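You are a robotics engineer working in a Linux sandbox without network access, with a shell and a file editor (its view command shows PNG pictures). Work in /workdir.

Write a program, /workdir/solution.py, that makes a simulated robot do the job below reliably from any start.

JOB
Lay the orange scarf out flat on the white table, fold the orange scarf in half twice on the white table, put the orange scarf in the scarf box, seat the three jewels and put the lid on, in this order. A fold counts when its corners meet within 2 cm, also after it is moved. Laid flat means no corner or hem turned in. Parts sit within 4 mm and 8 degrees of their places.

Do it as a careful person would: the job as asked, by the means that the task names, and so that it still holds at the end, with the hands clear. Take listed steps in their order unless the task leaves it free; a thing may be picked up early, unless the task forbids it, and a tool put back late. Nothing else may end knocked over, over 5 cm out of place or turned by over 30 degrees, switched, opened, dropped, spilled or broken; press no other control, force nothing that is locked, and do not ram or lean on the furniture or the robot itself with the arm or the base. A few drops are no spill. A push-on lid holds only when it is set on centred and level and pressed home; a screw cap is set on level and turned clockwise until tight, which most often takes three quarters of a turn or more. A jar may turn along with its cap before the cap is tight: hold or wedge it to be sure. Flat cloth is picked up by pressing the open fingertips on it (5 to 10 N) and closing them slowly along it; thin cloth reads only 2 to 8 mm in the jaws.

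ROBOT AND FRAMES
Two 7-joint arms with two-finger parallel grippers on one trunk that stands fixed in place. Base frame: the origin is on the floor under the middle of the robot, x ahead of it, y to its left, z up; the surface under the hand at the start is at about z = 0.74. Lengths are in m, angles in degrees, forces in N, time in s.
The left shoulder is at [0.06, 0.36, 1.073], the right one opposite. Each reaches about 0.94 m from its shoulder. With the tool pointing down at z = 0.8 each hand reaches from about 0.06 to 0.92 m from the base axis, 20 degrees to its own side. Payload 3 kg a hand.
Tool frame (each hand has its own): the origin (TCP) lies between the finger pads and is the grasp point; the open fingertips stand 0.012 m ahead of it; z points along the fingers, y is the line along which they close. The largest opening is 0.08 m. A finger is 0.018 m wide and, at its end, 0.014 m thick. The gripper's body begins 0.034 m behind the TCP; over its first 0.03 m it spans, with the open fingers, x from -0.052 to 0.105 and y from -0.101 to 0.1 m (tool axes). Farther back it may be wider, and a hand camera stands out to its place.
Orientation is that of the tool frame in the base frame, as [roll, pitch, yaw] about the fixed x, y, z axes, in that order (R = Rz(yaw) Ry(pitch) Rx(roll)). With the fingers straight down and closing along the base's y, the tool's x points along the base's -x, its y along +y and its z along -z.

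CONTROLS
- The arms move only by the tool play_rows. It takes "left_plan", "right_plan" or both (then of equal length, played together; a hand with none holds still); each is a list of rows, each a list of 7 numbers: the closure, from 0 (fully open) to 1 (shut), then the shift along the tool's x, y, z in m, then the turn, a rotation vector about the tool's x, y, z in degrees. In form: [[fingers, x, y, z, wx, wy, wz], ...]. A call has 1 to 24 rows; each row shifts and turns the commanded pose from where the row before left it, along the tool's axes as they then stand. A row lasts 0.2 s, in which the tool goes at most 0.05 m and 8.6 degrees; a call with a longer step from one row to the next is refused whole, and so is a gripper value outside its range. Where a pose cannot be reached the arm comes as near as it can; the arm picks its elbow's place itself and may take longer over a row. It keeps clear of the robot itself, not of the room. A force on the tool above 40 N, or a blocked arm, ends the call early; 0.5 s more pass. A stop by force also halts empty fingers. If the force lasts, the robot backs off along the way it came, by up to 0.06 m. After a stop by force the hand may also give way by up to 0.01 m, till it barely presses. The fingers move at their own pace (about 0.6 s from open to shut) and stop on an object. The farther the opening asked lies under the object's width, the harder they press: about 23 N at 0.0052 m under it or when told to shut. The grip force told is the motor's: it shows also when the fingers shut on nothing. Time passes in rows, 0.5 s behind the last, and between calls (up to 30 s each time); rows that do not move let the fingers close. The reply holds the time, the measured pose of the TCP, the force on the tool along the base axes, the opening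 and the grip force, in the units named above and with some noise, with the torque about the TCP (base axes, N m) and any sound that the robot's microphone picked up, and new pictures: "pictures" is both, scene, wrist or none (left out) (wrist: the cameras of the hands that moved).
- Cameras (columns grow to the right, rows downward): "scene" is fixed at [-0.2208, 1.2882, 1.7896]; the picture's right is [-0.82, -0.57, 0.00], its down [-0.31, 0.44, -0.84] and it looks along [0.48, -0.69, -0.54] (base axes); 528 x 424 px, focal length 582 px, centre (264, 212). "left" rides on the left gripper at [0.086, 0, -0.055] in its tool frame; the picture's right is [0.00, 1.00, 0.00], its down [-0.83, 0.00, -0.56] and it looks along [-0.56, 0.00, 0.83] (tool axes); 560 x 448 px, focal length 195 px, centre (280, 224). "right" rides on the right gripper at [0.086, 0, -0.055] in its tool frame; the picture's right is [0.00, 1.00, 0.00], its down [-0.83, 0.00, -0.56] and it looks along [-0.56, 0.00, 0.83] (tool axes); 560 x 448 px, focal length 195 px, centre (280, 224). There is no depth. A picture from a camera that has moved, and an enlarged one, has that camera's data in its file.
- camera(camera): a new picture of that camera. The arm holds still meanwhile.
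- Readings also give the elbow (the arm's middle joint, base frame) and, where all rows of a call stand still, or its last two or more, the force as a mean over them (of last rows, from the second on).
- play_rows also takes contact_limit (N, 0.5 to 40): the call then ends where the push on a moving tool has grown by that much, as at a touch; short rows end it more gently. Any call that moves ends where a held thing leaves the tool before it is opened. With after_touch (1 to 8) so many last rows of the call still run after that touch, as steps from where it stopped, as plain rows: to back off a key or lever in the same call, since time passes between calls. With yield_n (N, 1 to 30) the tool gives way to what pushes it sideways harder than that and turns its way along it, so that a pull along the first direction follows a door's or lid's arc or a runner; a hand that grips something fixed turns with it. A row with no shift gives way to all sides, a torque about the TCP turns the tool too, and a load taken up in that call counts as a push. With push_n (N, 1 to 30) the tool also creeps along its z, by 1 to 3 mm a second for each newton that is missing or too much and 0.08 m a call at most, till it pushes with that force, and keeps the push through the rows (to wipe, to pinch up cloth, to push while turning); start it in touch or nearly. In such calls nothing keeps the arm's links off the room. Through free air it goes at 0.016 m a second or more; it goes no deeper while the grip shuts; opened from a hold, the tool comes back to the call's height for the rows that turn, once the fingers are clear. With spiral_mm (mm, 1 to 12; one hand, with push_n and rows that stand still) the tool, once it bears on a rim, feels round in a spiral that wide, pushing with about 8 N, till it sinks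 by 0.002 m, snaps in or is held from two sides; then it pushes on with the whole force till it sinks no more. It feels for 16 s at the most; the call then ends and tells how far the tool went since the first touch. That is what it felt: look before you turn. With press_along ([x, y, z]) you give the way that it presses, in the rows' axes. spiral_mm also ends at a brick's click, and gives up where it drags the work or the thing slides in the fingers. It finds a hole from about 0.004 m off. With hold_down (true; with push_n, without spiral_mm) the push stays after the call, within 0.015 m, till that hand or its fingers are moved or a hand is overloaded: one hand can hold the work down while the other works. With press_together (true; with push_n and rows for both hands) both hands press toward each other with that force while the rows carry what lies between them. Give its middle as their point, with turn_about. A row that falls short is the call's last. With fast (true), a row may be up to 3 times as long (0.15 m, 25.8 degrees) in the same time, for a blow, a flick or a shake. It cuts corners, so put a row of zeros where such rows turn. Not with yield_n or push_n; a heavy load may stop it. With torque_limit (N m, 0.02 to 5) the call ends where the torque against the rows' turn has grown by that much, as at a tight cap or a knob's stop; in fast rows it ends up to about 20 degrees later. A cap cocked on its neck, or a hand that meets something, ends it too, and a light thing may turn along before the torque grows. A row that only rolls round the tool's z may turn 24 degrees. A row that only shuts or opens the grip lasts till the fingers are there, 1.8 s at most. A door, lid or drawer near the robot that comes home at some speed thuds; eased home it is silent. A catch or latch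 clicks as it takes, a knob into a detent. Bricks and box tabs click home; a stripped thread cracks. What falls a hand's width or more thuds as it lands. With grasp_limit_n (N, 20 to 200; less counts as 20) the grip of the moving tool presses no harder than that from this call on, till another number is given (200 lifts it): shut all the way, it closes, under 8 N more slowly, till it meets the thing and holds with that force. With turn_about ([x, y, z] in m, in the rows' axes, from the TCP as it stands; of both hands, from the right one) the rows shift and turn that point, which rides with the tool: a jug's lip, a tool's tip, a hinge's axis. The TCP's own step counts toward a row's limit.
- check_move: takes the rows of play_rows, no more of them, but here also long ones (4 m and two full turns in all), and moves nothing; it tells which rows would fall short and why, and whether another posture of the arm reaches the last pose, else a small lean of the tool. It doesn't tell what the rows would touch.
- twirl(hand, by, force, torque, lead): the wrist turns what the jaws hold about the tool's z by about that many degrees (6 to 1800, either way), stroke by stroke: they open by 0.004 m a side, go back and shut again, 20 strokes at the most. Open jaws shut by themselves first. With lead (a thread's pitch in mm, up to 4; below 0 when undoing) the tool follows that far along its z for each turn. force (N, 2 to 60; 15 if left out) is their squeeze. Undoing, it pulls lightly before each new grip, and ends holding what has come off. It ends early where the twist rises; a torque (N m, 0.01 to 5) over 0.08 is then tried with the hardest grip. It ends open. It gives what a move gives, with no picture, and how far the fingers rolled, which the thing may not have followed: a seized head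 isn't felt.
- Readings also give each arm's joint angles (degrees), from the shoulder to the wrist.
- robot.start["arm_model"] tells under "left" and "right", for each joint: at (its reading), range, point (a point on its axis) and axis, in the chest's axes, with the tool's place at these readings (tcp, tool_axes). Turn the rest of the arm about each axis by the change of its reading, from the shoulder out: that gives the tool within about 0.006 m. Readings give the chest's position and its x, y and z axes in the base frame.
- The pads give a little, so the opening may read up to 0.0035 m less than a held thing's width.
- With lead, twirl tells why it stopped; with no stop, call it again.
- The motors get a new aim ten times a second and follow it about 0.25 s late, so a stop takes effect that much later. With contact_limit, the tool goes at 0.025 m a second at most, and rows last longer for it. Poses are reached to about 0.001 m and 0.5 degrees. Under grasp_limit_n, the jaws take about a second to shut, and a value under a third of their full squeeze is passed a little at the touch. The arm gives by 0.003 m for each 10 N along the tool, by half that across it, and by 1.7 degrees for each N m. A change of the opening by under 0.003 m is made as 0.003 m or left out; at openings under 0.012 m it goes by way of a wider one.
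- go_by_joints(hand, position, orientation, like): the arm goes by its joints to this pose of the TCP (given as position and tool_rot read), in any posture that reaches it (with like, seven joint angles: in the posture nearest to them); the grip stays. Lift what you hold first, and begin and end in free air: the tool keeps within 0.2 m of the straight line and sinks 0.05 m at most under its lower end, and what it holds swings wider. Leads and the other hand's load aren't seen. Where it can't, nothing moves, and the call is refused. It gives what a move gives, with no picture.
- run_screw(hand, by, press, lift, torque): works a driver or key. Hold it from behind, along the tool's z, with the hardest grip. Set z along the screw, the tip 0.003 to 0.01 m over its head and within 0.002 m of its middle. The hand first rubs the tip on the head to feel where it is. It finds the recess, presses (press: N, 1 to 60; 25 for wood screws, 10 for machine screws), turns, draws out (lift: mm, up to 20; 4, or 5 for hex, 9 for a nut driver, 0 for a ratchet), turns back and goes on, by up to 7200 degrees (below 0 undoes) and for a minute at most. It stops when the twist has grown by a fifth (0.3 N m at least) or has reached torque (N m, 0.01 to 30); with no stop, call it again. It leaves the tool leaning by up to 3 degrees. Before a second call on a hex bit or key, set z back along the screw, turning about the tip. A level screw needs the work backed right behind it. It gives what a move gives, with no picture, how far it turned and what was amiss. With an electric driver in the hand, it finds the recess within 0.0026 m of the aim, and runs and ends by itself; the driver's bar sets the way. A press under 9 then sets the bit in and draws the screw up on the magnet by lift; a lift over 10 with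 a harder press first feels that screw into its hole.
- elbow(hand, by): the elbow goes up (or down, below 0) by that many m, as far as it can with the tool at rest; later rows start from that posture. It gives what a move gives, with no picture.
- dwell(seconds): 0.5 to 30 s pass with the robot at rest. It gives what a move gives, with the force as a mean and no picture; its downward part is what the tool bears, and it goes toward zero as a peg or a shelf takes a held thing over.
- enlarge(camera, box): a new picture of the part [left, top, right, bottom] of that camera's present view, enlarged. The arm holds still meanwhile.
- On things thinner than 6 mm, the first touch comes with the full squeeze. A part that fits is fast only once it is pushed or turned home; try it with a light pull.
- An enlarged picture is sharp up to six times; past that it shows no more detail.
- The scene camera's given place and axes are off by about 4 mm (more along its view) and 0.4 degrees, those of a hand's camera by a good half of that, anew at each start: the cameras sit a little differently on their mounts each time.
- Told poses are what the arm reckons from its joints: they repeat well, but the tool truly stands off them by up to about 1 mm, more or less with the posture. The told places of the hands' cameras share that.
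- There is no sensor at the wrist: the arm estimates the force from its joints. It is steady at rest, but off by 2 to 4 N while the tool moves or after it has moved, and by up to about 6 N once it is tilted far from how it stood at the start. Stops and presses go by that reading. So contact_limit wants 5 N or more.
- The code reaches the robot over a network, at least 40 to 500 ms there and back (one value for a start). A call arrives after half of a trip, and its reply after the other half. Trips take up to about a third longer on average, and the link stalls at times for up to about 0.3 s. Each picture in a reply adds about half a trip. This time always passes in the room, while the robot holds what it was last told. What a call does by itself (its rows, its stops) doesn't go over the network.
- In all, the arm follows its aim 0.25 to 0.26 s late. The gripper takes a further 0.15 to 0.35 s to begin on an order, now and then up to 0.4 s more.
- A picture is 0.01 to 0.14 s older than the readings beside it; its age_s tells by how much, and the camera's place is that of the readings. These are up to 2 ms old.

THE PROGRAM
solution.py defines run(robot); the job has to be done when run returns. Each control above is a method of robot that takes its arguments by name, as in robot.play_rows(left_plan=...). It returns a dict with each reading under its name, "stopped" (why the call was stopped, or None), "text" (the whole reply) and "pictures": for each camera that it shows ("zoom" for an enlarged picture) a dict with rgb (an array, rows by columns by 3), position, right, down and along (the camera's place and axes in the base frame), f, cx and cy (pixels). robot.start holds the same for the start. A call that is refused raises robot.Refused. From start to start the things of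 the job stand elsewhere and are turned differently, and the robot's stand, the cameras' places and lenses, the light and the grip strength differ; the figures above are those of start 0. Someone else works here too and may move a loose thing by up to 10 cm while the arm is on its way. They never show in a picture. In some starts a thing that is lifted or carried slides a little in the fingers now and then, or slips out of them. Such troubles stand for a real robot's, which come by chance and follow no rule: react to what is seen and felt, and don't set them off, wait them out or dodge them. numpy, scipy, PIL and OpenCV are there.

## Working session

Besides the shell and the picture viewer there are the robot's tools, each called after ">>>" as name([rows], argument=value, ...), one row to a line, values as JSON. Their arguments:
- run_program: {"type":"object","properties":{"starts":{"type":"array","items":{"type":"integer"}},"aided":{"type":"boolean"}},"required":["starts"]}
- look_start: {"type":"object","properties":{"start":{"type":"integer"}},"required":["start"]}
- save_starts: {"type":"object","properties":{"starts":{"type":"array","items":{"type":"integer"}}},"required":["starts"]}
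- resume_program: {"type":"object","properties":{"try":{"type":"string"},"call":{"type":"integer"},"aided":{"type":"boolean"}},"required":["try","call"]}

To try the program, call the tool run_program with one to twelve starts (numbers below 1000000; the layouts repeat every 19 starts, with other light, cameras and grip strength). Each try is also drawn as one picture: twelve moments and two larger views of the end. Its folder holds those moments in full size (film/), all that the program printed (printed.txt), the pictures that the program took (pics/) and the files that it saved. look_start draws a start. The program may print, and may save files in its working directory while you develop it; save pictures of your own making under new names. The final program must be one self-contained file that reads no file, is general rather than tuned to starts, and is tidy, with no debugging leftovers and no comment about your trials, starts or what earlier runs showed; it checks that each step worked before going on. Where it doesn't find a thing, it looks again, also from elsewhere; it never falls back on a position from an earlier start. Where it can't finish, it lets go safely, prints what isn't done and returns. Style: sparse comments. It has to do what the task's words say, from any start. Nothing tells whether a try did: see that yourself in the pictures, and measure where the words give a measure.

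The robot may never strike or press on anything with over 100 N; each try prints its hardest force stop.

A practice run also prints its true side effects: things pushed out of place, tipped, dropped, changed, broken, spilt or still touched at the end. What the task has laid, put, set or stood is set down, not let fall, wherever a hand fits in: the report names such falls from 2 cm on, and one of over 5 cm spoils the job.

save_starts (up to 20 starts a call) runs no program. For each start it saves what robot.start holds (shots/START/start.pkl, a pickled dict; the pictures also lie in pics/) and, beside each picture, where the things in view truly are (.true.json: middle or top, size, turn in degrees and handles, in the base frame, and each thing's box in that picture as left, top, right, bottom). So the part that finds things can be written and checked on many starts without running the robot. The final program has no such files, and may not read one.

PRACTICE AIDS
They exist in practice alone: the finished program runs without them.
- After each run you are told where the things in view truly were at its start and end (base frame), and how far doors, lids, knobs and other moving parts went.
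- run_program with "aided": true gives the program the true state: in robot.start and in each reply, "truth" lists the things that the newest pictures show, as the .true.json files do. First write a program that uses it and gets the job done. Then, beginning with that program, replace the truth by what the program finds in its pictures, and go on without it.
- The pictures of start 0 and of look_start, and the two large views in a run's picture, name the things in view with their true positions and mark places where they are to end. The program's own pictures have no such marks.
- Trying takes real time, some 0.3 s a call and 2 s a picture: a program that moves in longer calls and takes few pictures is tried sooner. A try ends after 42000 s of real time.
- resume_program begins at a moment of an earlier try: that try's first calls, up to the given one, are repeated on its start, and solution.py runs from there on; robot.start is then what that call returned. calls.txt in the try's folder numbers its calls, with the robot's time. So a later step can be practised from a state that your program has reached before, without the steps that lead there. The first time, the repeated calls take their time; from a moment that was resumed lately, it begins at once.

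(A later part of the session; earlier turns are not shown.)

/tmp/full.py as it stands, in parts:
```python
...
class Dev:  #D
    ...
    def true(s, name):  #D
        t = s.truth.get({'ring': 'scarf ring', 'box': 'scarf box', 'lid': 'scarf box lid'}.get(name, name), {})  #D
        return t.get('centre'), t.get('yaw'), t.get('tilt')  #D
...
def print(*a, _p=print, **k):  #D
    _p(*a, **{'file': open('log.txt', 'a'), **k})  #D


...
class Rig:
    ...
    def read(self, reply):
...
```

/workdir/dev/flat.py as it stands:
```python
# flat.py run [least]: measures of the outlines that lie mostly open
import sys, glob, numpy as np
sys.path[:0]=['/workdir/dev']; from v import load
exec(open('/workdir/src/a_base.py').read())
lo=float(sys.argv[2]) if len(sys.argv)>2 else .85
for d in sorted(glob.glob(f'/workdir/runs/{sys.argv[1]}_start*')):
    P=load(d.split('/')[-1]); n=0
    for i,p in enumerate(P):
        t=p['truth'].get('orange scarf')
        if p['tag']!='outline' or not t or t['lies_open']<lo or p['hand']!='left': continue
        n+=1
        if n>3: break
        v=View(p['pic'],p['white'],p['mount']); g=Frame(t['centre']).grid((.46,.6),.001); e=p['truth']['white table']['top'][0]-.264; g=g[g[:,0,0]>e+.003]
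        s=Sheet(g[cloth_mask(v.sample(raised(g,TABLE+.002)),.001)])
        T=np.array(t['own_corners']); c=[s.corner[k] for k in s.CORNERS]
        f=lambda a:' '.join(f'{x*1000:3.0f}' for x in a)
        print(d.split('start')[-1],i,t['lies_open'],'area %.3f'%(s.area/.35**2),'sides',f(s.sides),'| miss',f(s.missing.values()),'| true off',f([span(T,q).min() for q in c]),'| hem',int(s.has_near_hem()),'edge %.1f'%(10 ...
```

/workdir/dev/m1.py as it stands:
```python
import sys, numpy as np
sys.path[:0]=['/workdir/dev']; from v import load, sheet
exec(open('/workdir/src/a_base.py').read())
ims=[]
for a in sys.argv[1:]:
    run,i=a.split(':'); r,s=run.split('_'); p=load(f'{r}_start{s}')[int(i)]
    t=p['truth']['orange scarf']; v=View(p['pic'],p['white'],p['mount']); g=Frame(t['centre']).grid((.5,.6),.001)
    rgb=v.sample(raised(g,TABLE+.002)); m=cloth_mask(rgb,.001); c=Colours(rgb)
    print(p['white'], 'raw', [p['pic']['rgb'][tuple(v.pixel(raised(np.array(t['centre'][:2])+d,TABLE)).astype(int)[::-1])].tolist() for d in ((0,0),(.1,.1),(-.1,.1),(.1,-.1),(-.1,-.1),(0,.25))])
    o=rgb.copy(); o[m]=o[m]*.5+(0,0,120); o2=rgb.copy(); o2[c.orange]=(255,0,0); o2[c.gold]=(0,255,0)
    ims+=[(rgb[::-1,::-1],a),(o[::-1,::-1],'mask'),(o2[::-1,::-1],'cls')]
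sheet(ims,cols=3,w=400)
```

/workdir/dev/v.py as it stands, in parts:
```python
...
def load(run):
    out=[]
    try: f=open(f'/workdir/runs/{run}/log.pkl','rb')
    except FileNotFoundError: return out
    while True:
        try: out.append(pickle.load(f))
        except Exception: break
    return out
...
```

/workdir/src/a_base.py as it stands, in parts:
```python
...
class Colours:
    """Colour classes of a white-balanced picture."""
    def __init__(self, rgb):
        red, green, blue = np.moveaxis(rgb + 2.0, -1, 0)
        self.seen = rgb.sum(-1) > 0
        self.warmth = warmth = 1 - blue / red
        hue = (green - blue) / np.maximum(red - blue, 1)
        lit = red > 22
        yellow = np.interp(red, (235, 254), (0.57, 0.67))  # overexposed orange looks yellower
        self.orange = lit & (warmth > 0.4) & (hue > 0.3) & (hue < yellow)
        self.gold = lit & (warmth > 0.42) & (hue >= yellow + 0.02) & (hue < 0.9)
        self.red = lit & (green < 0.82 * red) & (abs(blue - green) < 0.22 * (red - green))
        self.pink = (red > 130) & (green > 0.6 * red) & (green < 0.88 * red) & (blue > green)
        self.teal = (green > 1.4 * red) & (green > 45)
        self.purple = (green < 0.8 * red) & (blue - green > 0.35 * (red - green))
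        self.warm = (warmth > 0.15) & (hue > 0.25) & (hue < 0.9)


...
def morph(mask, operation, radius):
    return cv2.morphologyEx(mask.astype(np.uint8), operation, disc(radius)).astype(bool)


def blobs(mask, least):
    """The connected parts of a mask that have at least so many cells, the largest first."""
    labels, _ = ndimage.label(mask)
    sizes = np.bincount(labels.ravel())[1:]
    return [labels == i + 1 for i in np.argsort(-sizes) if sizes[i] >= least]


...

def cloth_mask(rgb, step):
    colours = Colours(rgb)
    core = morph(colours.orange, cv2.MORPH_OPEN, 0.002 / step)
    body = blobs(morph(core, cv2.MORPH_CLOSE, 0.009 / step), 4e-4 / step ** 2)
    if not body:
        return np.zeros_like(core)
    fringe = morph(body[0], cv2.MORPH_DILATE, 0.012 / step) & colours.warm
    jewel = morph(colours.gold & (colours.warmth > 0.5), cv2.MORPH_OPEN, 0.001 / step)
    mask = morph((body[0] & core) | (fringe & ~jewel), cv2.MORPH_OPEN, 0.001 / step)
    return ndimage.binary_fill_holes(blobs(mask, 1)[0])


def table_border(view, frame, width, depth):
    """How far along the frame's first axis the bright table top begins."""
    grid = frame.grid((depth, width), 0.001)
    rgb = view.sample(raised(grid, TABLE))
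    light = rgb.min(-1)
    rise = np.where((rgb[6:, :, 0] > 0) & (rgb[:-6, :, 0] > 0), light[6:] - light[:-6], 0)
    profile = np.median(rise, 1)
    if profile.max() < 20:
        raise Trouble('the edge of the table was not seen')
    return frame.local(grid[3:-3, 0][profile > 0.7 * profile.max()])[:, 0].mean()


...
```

View /workdir/pics/a.png

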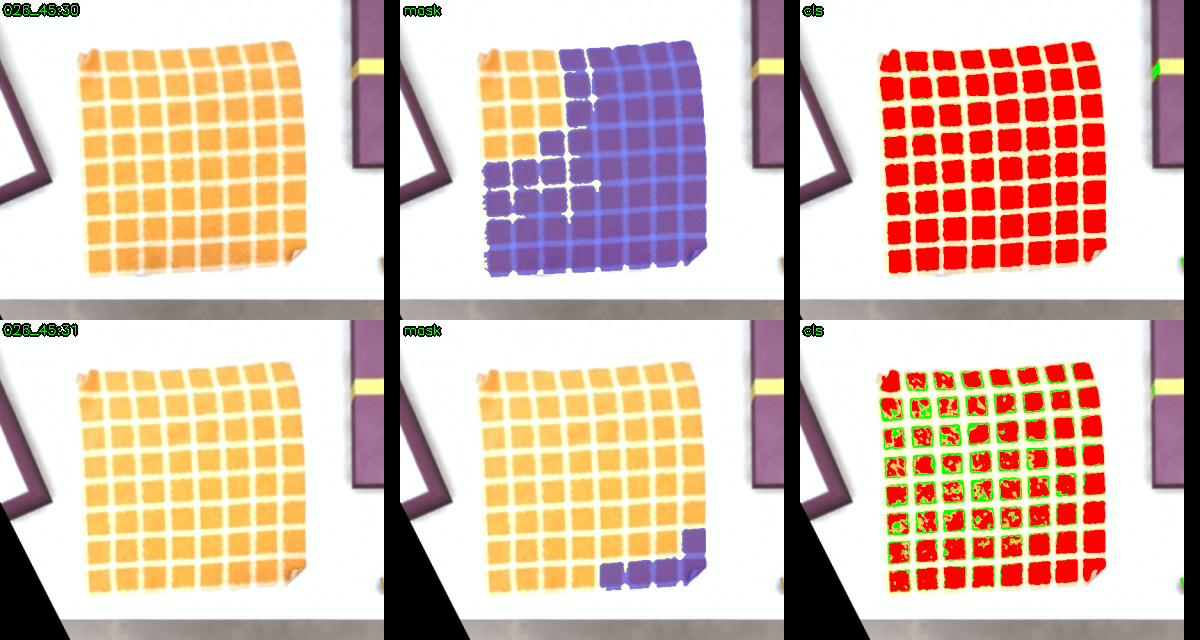

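```bash
cd /workdir && python3 - <<'EOF'
import re
s=open('src/a_base.py').read()
old=s[s.index('def cloth_mask'):s.index('def table_border')]
new='''def cloth_mask(rgb, step):
    colours = Colours(rgb)
    core = morph(colours.orange | colours.bleached, cv2.MORPH_OPEN, 0.002 / step)
    parts = blobs(morph(core, cv2.MORPH_CLOSE, 0.009 / step), 4e-4 / step ** 2)
    body = max(parts, key=lambda part: (part & colours.orange).sum(), default=np.zeros_like(core))
    if (body & colours.orange).sum() < 3e-4 / step ** 2:
        return np.zeros_like(core)
    fringe = morph(body, cv2.MORPH_DILATE, 0.012 / step) & colours.warm
    jewel = morph(colours.gold & (colours.warmth > 0.5) & ~colours.bleached, cv2.MORPH_OPEN, 0.001 / step)
    mask = morph((body & core) | (fringe & ~jewel), cv2.MORPH_OPEN, 0.001 / step)
    return ndimage.binary_fill_holes(blobs(morph(mask, cv2.MORPH_CLOSE, 0.008 / step), 1)[0])


'''
s=s.replace(old,new)
s=s.replace('''        self.gold = lit''','''        self.bleached = (red > 248) & (warmth > 0.28) & (hue > 0.3) & (hue < 0.8)
        self.gold = lit''')
open('src/a_base.py','w').write(s)
EOF
python3 dev/m1.py 026_45:30 026_45:31; python3 dev/flat.py 026
```

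```text
[1.         0.9109757  0.81469804] raw [[246, 174, 88], [252, 174, 79], [255, 166, 65], [244, 172, 95], [255, 195, 118], [127, 74, 84]]
[1.         0.9109757  0.81469804] raw [[255, 214, 137], [249, 186, 85], [255, 180, 79], [247, 190, 106], [251, 185, 92], [117, 68, 79]]
38 27 0.94 area 0.974 sides 356 337 336 362 | miss  10  11   1  14 | true off   9   9  11  26 | hem 1 edge 0.5
38 29 0.97 area 0.993 sides 346 348 357 347 | miss  13   4   5  12 | true off  14   2   6  19 | hem 1 edge 1.0
39 28 0.91 area 0.943 sides 358 334 314 359 | miss   9   9   1   5 | true off   7  10  27   6 | hem 1 edge -0.5
39 30 0.97 area 1.007 sides 351 346 353 355 | miss   8   3   4   3 | true off   5   3   7   4 | hem 1 edge -0.5
39 46 0.97 area 1.003 sides 351 353 345 353 | miss  13   5  12   5 | true off  16   2  15   7 | hem 1 edge -0.5
40 19 0.95 area 0.990 sides 353 350 344 349 | miss  11   5   5  10 | true off   5   5   8   9 | hem 1 edge 0.5
40 21 0.96 area 0.992 sides 345 349 353 348 | miss  10   6   5   4 | true off   9   4   7   7 | hem 1 edge 0.5
40 23 0.94 area 0.973 sides 350 336 354 346 | miss   5  22   5   4 | true off  18  20   8   7 | hem 1 edge 0.5
41 22 0.96 area 1.003 sides 353 354 343 349 | miss   4   6   4   4 | true off   2   5   8   4 | hem 1 edge 0.0
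41 24 0.97 area 1.004 sides 355 341 349 360 | miss  13   9   2   4 | true off   8   7   7   8 | hem 1 edge 0.0
41 26 0.97 area 1.004 sides 353 343 352 355 | miss   8   6   3   4 | true off   3  11   8   8 | hem 1 edge 0.0
42 41 0.88 area 0.923 sides 358 312 317 363 | miss  15  11   0  14 | true off   8  13  17  13 | hem 1 edge 0.5
44 20 0.96 area 1.002 sides 348 346 352 358 | miss   6  13  11  10 | true off   2  17  10  18 | hem 1 edge 0.5
44 47 0.97 area 1.007 sides 350 355 350 350 | miss   5   3  18   1 | true off   5   2  37   4 | hem 1 edge 0.5
44 49 0.97 area 0.997 sides 343 346 354 354 | miss  14   3  18   0 | true off  16   6  37   2 | hem 1 edge 0.5
45 30 0.97 area 0.983 sides 345 350 347 350 | miss   4  22  15   2 | true off   6  33  16  10 | hem 1 edge -0.5
45 31 0.97 area 0.960 sides 339 350 345 342 | miss   0  23  14   1 | true off  13  33  14   8 | hem 1 edge 0.0
45 37 0.97 area 1.000 sides 359 356 342 347 | miss  14   6  14   6 | true off  11   2  23  10 | hem 1 edge -0.5
46 43 0.96 area 0.982 sides 346 348 348 343 | miss   7   6   2   6 | true off   1   4   4  14 | hem 1 edge -0.5
46 49 0.95 area 0.989 sides 354 348 342 355 | miss   6   5  14  17 | true off   4   5  19  20 | hem 1 edge -0.5
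46 51 0.96 area 0.991 sides 346 343 355 353 | miss   6   6  18   9 | true off   5   9  20   9 | hem 1 edge -0.5
49 22 0.9 area 0.933 sides 308 352 332 353 | miss   5   8   8   3 | true off  20   6   8   7 | hem 1 edge 0.5
51 24 0.93 area 0.963 sides 342 344 345 343 | miss   1   6  11  10 | true off   6   5  38  12 | hem 1 edge 0.5
51 26 0.97 area 0.999 sides 349 350 353 347 | miss   2   4  11   4 | true off   2   6   5   5 | hem 1 edge 0.5
51 28 0.96 area 0.991 sides 348 348 352 346 | miss  10  12   8   4 | true off   8  10   3   7 | hem 1 edge 0.5
52 28 0.96 area 0.986 sides 352 354 340 344 | miss  11   4  15   2 | true off   9   4  19   5 | hem 1 edge 0.5
52 30 0.93 area 0.966 sides 341 340 353 347 | miss  16  11  15   6 | true off  15   8  19   2 | hem 1 edge 0.5
52 32 0.9 area 0.928 sides 346 314 351 342 | miss  14   0  15   6 | true off  17  20  18   4 | hem 0 edge 1.0
55 27 0.88 area 0.916 sides 352 308 321 359 | miss  12  11   1   3 | true off  10  11  24   0 | hem 1 edge -0.5
55 29 0.95 area 0.977 sides 347 343 346 349 | miss   5   3  20   4 | true off   1   4  51   3 | hem 1 edge 0.0
55 31 0.95 area 0.980 sides 348 354 350 337 | miss   9   7   7   2 | true off  10   6   5   2 | hem 1 edge -0.5
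```

View /workdir/pics/a.png

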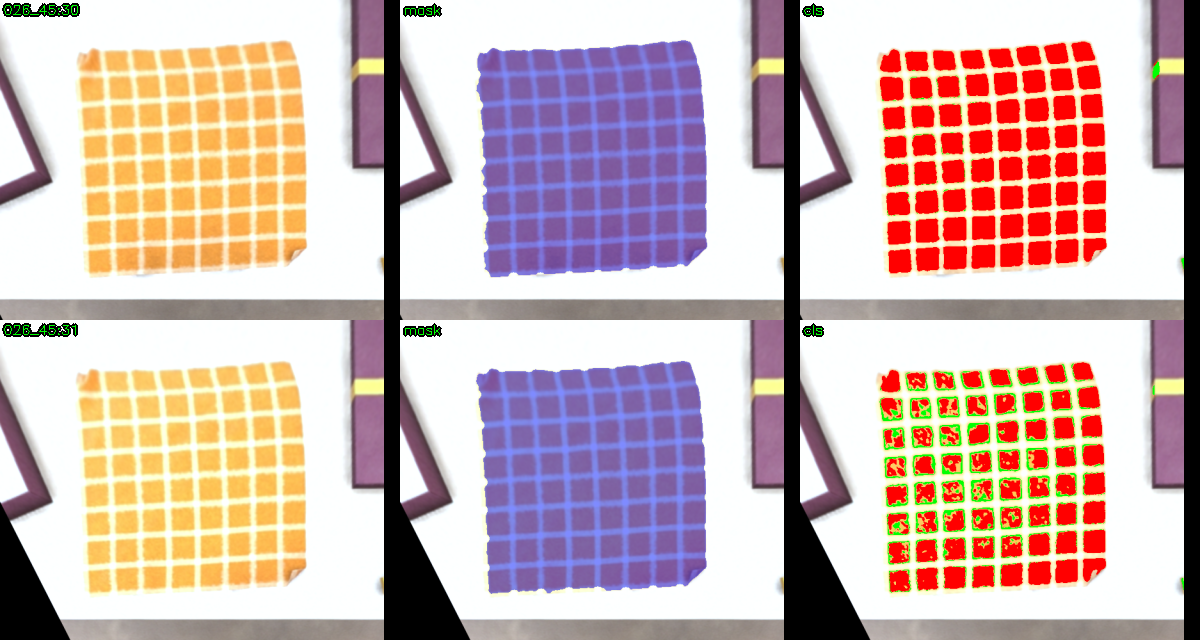

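```bash
cd /workdir && python3 - <<'EOF'
import json,glob
for d in sorted(glob.glob('shots/*'),key=lambda s:int(s.split('/')[1])):
    T={}
    for f in glob.glob(d+'/pics/*.true.json'):
        for x in json.load(open(f))['things']: T[x['name']]=x
    t=T['white table']; b=T['scarf box']; l=T['scarf box lid']
    print(d[6:],t.get('top'),t.get('yaw'),t.get('size'),'box',b['centre'][:2],b['yaw'],'lid',l['centre'][:2])
EOF
cat runs/031_start10/log.txt | cut -c1-260 | tail -40
```

```text
0 [0.685, 0.04, 0.74] 0.0 [0.51, 1.28] box [0.614, 0.333] -155.0 lid [0.762, -0.361]
1 [0.635, 0.09, 0.74] 0.0 [0.51, 1.28] box [0.716, 0.376] -98.0 lid [0.68, -0.291]
2 [0.635, 0.09, 0.74] 0.0 [0.51, 1.28] box [0.689, 0.376] 49.0 lid [0.732, -0.268]
3 [0.635, 0.04, 0.74] 0.0 [0.51, 1.28] box [0.696, 0.397] 168.0 lid [0.733, -0.389]
4 [0.635, -0.06, 0.74] 0.0 [0.51, 1.28] box [0.697, 0.304] -6.0 lid [0.673, -0.494]
5 [0.685, -0.01, 0.74] 0.0 [0.51, 1.28] box [0.736, 0.357] -158.0 lid [0.683, -0.386]
6 [0.635, 0.04, 0.74] 0.0 [0.51, 1.28] box [0.626, 0.395] 1.0 lid [0.66, -0.38]
7 [0.685, 0.04, 0.74] 0.0 [0.51, 1.28] box [0.686, 0.339] -67.0 lid [0.763, -0.255]
8 [0.685, 0.14, 0.74] 0.0 [0.51, 1.28] box [0.716, 0.449] -164.0 lid [0.675, -0.205]
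9 [0.635, 0.09, 0.74] 0.0 [0.51, 1.28] box [0.626, 0.389] -85.0 lid [0.661, -0.293]
10 [0.635, 0.04, 0.74] 0.0 [0.51, 1.28] box [0.725, 0.416] 27.0 lid [0.684, -0.374]
11 [0.685, 0.04, 0.74] 0.0 [0.51, 1.28] box [0.729, 0.309] 69.0 lid [0.637, -0.392]
12 [0.635, -0.06, 0.74] 0.0 [0.51, 1.28] box [0.686, 0.214] -79.0 lid [0.688, -0.461]
13 [0.685, 0.04, 0.74] 0.0 [0.51, 1.28] box [0.704, 0.38] 20.0 lid [0.723, -0.319]
14 [0.685, 0.04, 0.74] 0.0 [0.51, 1.28] box [0.658, 0.355] -12.0 lid [0.684, -0.401]
15 [0.635, 0.09, 0.74] 0.0 [0.51, 1.28] box [0.626, 0.361] 113.0 lid [0.661, -0.229]
16 [0.685, -0.01, 0.74] 0.0 [0.51, 1.28] box [0.665, 0.299] -148.0 lid [0.755, -0.36]
17 [0.685, -0.06, 0.74] 0.0 [0.51, 1.28] box [0.752, 0.266] -161.0 lid [0.754, -0.402]
18 [0.635, -0.01, 0.74] 0.0 [0.51, 1.28] box [0.566, 0.309] 158.0 lid [0.647, -0.459]
   53|0    TEXT ['taken']
   62|0 untwist left [113.4, 62.0, -108.6] [44.3, -2.2, -6.0]
   62|0 watch [0.3525, 0.3579] 0.12 -6.0725 [0.0161, 0.0056, 0.0197, 0.0044] [1, 1, 0, 1] [[.799,.2,.741],[.761,-.137,.746],[.415,-.098,.741],[.463,.243,.741]] 0.96
   62|0 middles [0.6271, 0.2191] [0.5914, -0.0995] -6.4071 0.3206 [[.799,.2,.741],[.761,-.137,.746],[.415,-.098,.741],[.463,.243,.741]] 0.96
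   82|6 pinched {'left': 0.0016, 'right': 0.0019} [[.781,.208,.741],[.745,-.132,.746],[.43,-.101,.741],[.478,.246,.741]] 0.88
   99|10 watch [0.1602, 0.3601] 0.0554 0.3845 [0.0103, 0.0001, 0.0058, 0.0016] [1, 1, 1, 1] [[.361,.24,.733],[.361,-.106,.737],[.355,-.106,.738],[.359,.239,.741]] 0.5
  107|11 above [0.5106, 0.0736] 0.0712 [[.361,.24,.733],[.361,-.106,.737],[.355,-.106,.738],[.359,.239,.741]] 0.5
  107|11 -0.14 90 right hand would fall short: row 2, 3 (row 2: the arm would meet the robot's body; short by 0.066 m and 0.0 degrees; no clear post
  107|11 -0.14 80 right hand would fall short: row 2, 3 (row 2: the arm would meet the robot's body; short by 0.038 m and 0.0 degrees; no clear post
  107|11 -0.05 90 right hand would fall short: row 2, 3 (row 2: the arm would meet the robot's body; short by 0.067 m and 0.0 degrees; no clear post
  107|11 -0.05 80 right hand would fall short: row 2, 3 (row 2: the arm would meet the robot's body; short by 0.038 m and 0.0 degrees; no clear post
  107|11 0.07 90 right hand would fall short: row 2, 3 (row 2: the arm would meet the robot's body; short by 0.067 m and 0.0 degrees; no clear post
  107|11 0.07 80 right hand would fall short: row 2, 3 (row 2: the arm would meet the robot's body; short by 0.038 m and 0.0 degrees; no clear post
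  107|11 roll 60
  115|11 touch stopped in row 7 (right hand): the force on the tool changed by as much as was asked; the commanded pose now lies on the row's line, as far along as the tool got [0.3668, -0.1546, 0.7349] [0.2, -2.0, 0.9]
  118|11 at edge [0.3739, 0.0643, 0.7286, 90.3464, -0.4, -59.9994] [57.2, 40.9, 8.8, 126.2, -108.4, 60.2, 73.2] [[.361,.24,.733],[.361,-.106,.737],[.355,-.106,.738],[.359,.239,.741]] 0.5
  122|12 raised [0.3614, 0.0643, 0.7524, 89.3846, 0.5964, -59.7987] [[.36,.24,.733],[.361,-.106,.737],[.355,-.106,.738],[.359,.239,.741]] 0.5
  124|13 gripped 0.0019 [[.361,.239,.733],[.361,-.106,.737],[.355,-.107,.738],[.359,.239,.741]] 0.5
  125|14 lifted 0.0019 [[.357,.235,.734],[.359,-.101,.733],[.351,-.102,.738],[.357,.235,.74]] 0.49
  142|21 pinched {'left': 0.0018} [[.366,.229,.741],[.369,-.097,.74],[.364,-.097,.741],[.368,.228,.743]] 0.46
  142|21 path ok
  145|22 hanging [[.413,-.006,.812],[.404,-.041,.802],[.398,-.039,.812],[.415,.005,.814]] 0.11
  149|23 laid [[.408,.052,.741],[.402,.035,.741],[.394,.024,.741],[.424,.082,.741]] 0.25
  166|24 untwist left [121.1, 45.9, -107.9] [34.1, -6.8, -0.4]
  166|24 watch [0.1853, 0.197] 0.0335 -8.9726 [0.0053, 0.0135, 0.01, 0.0078] [1, 1, 1, 1] [[.408,.053,.741],[.402,.035,.741],[.394,.024,.741],[.424,.082,.741]] 0.27
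  185|29 pinched {'left': 0.003} [[.414,.06,.741],[.408,.042,.741],[.403,.026,.741],[.432,.087,.741]] 0.24
  185|29 way 71.9212 36.0274 55.541 -108.0788
  188|30 before [[.58,.115,.741],[.579,.096,.741],[.581,.073,.741],[.589,.146,.741]] 0.2
  190|30 over [[.65,.192,.741],[.651,.171,.741],[.662,.147,.741],[.653,.22,.741]] 0.21
  193|31 in [[.694,.293,.745],[.691,.263,.745],[.695,.249,.745],[.683,.304,.745]] 0.26
  201|33 packed [[.694,.293,.745],[.691,.263,.745],[.695,.25,.745],[.683,.304,.745]] 0.27
```

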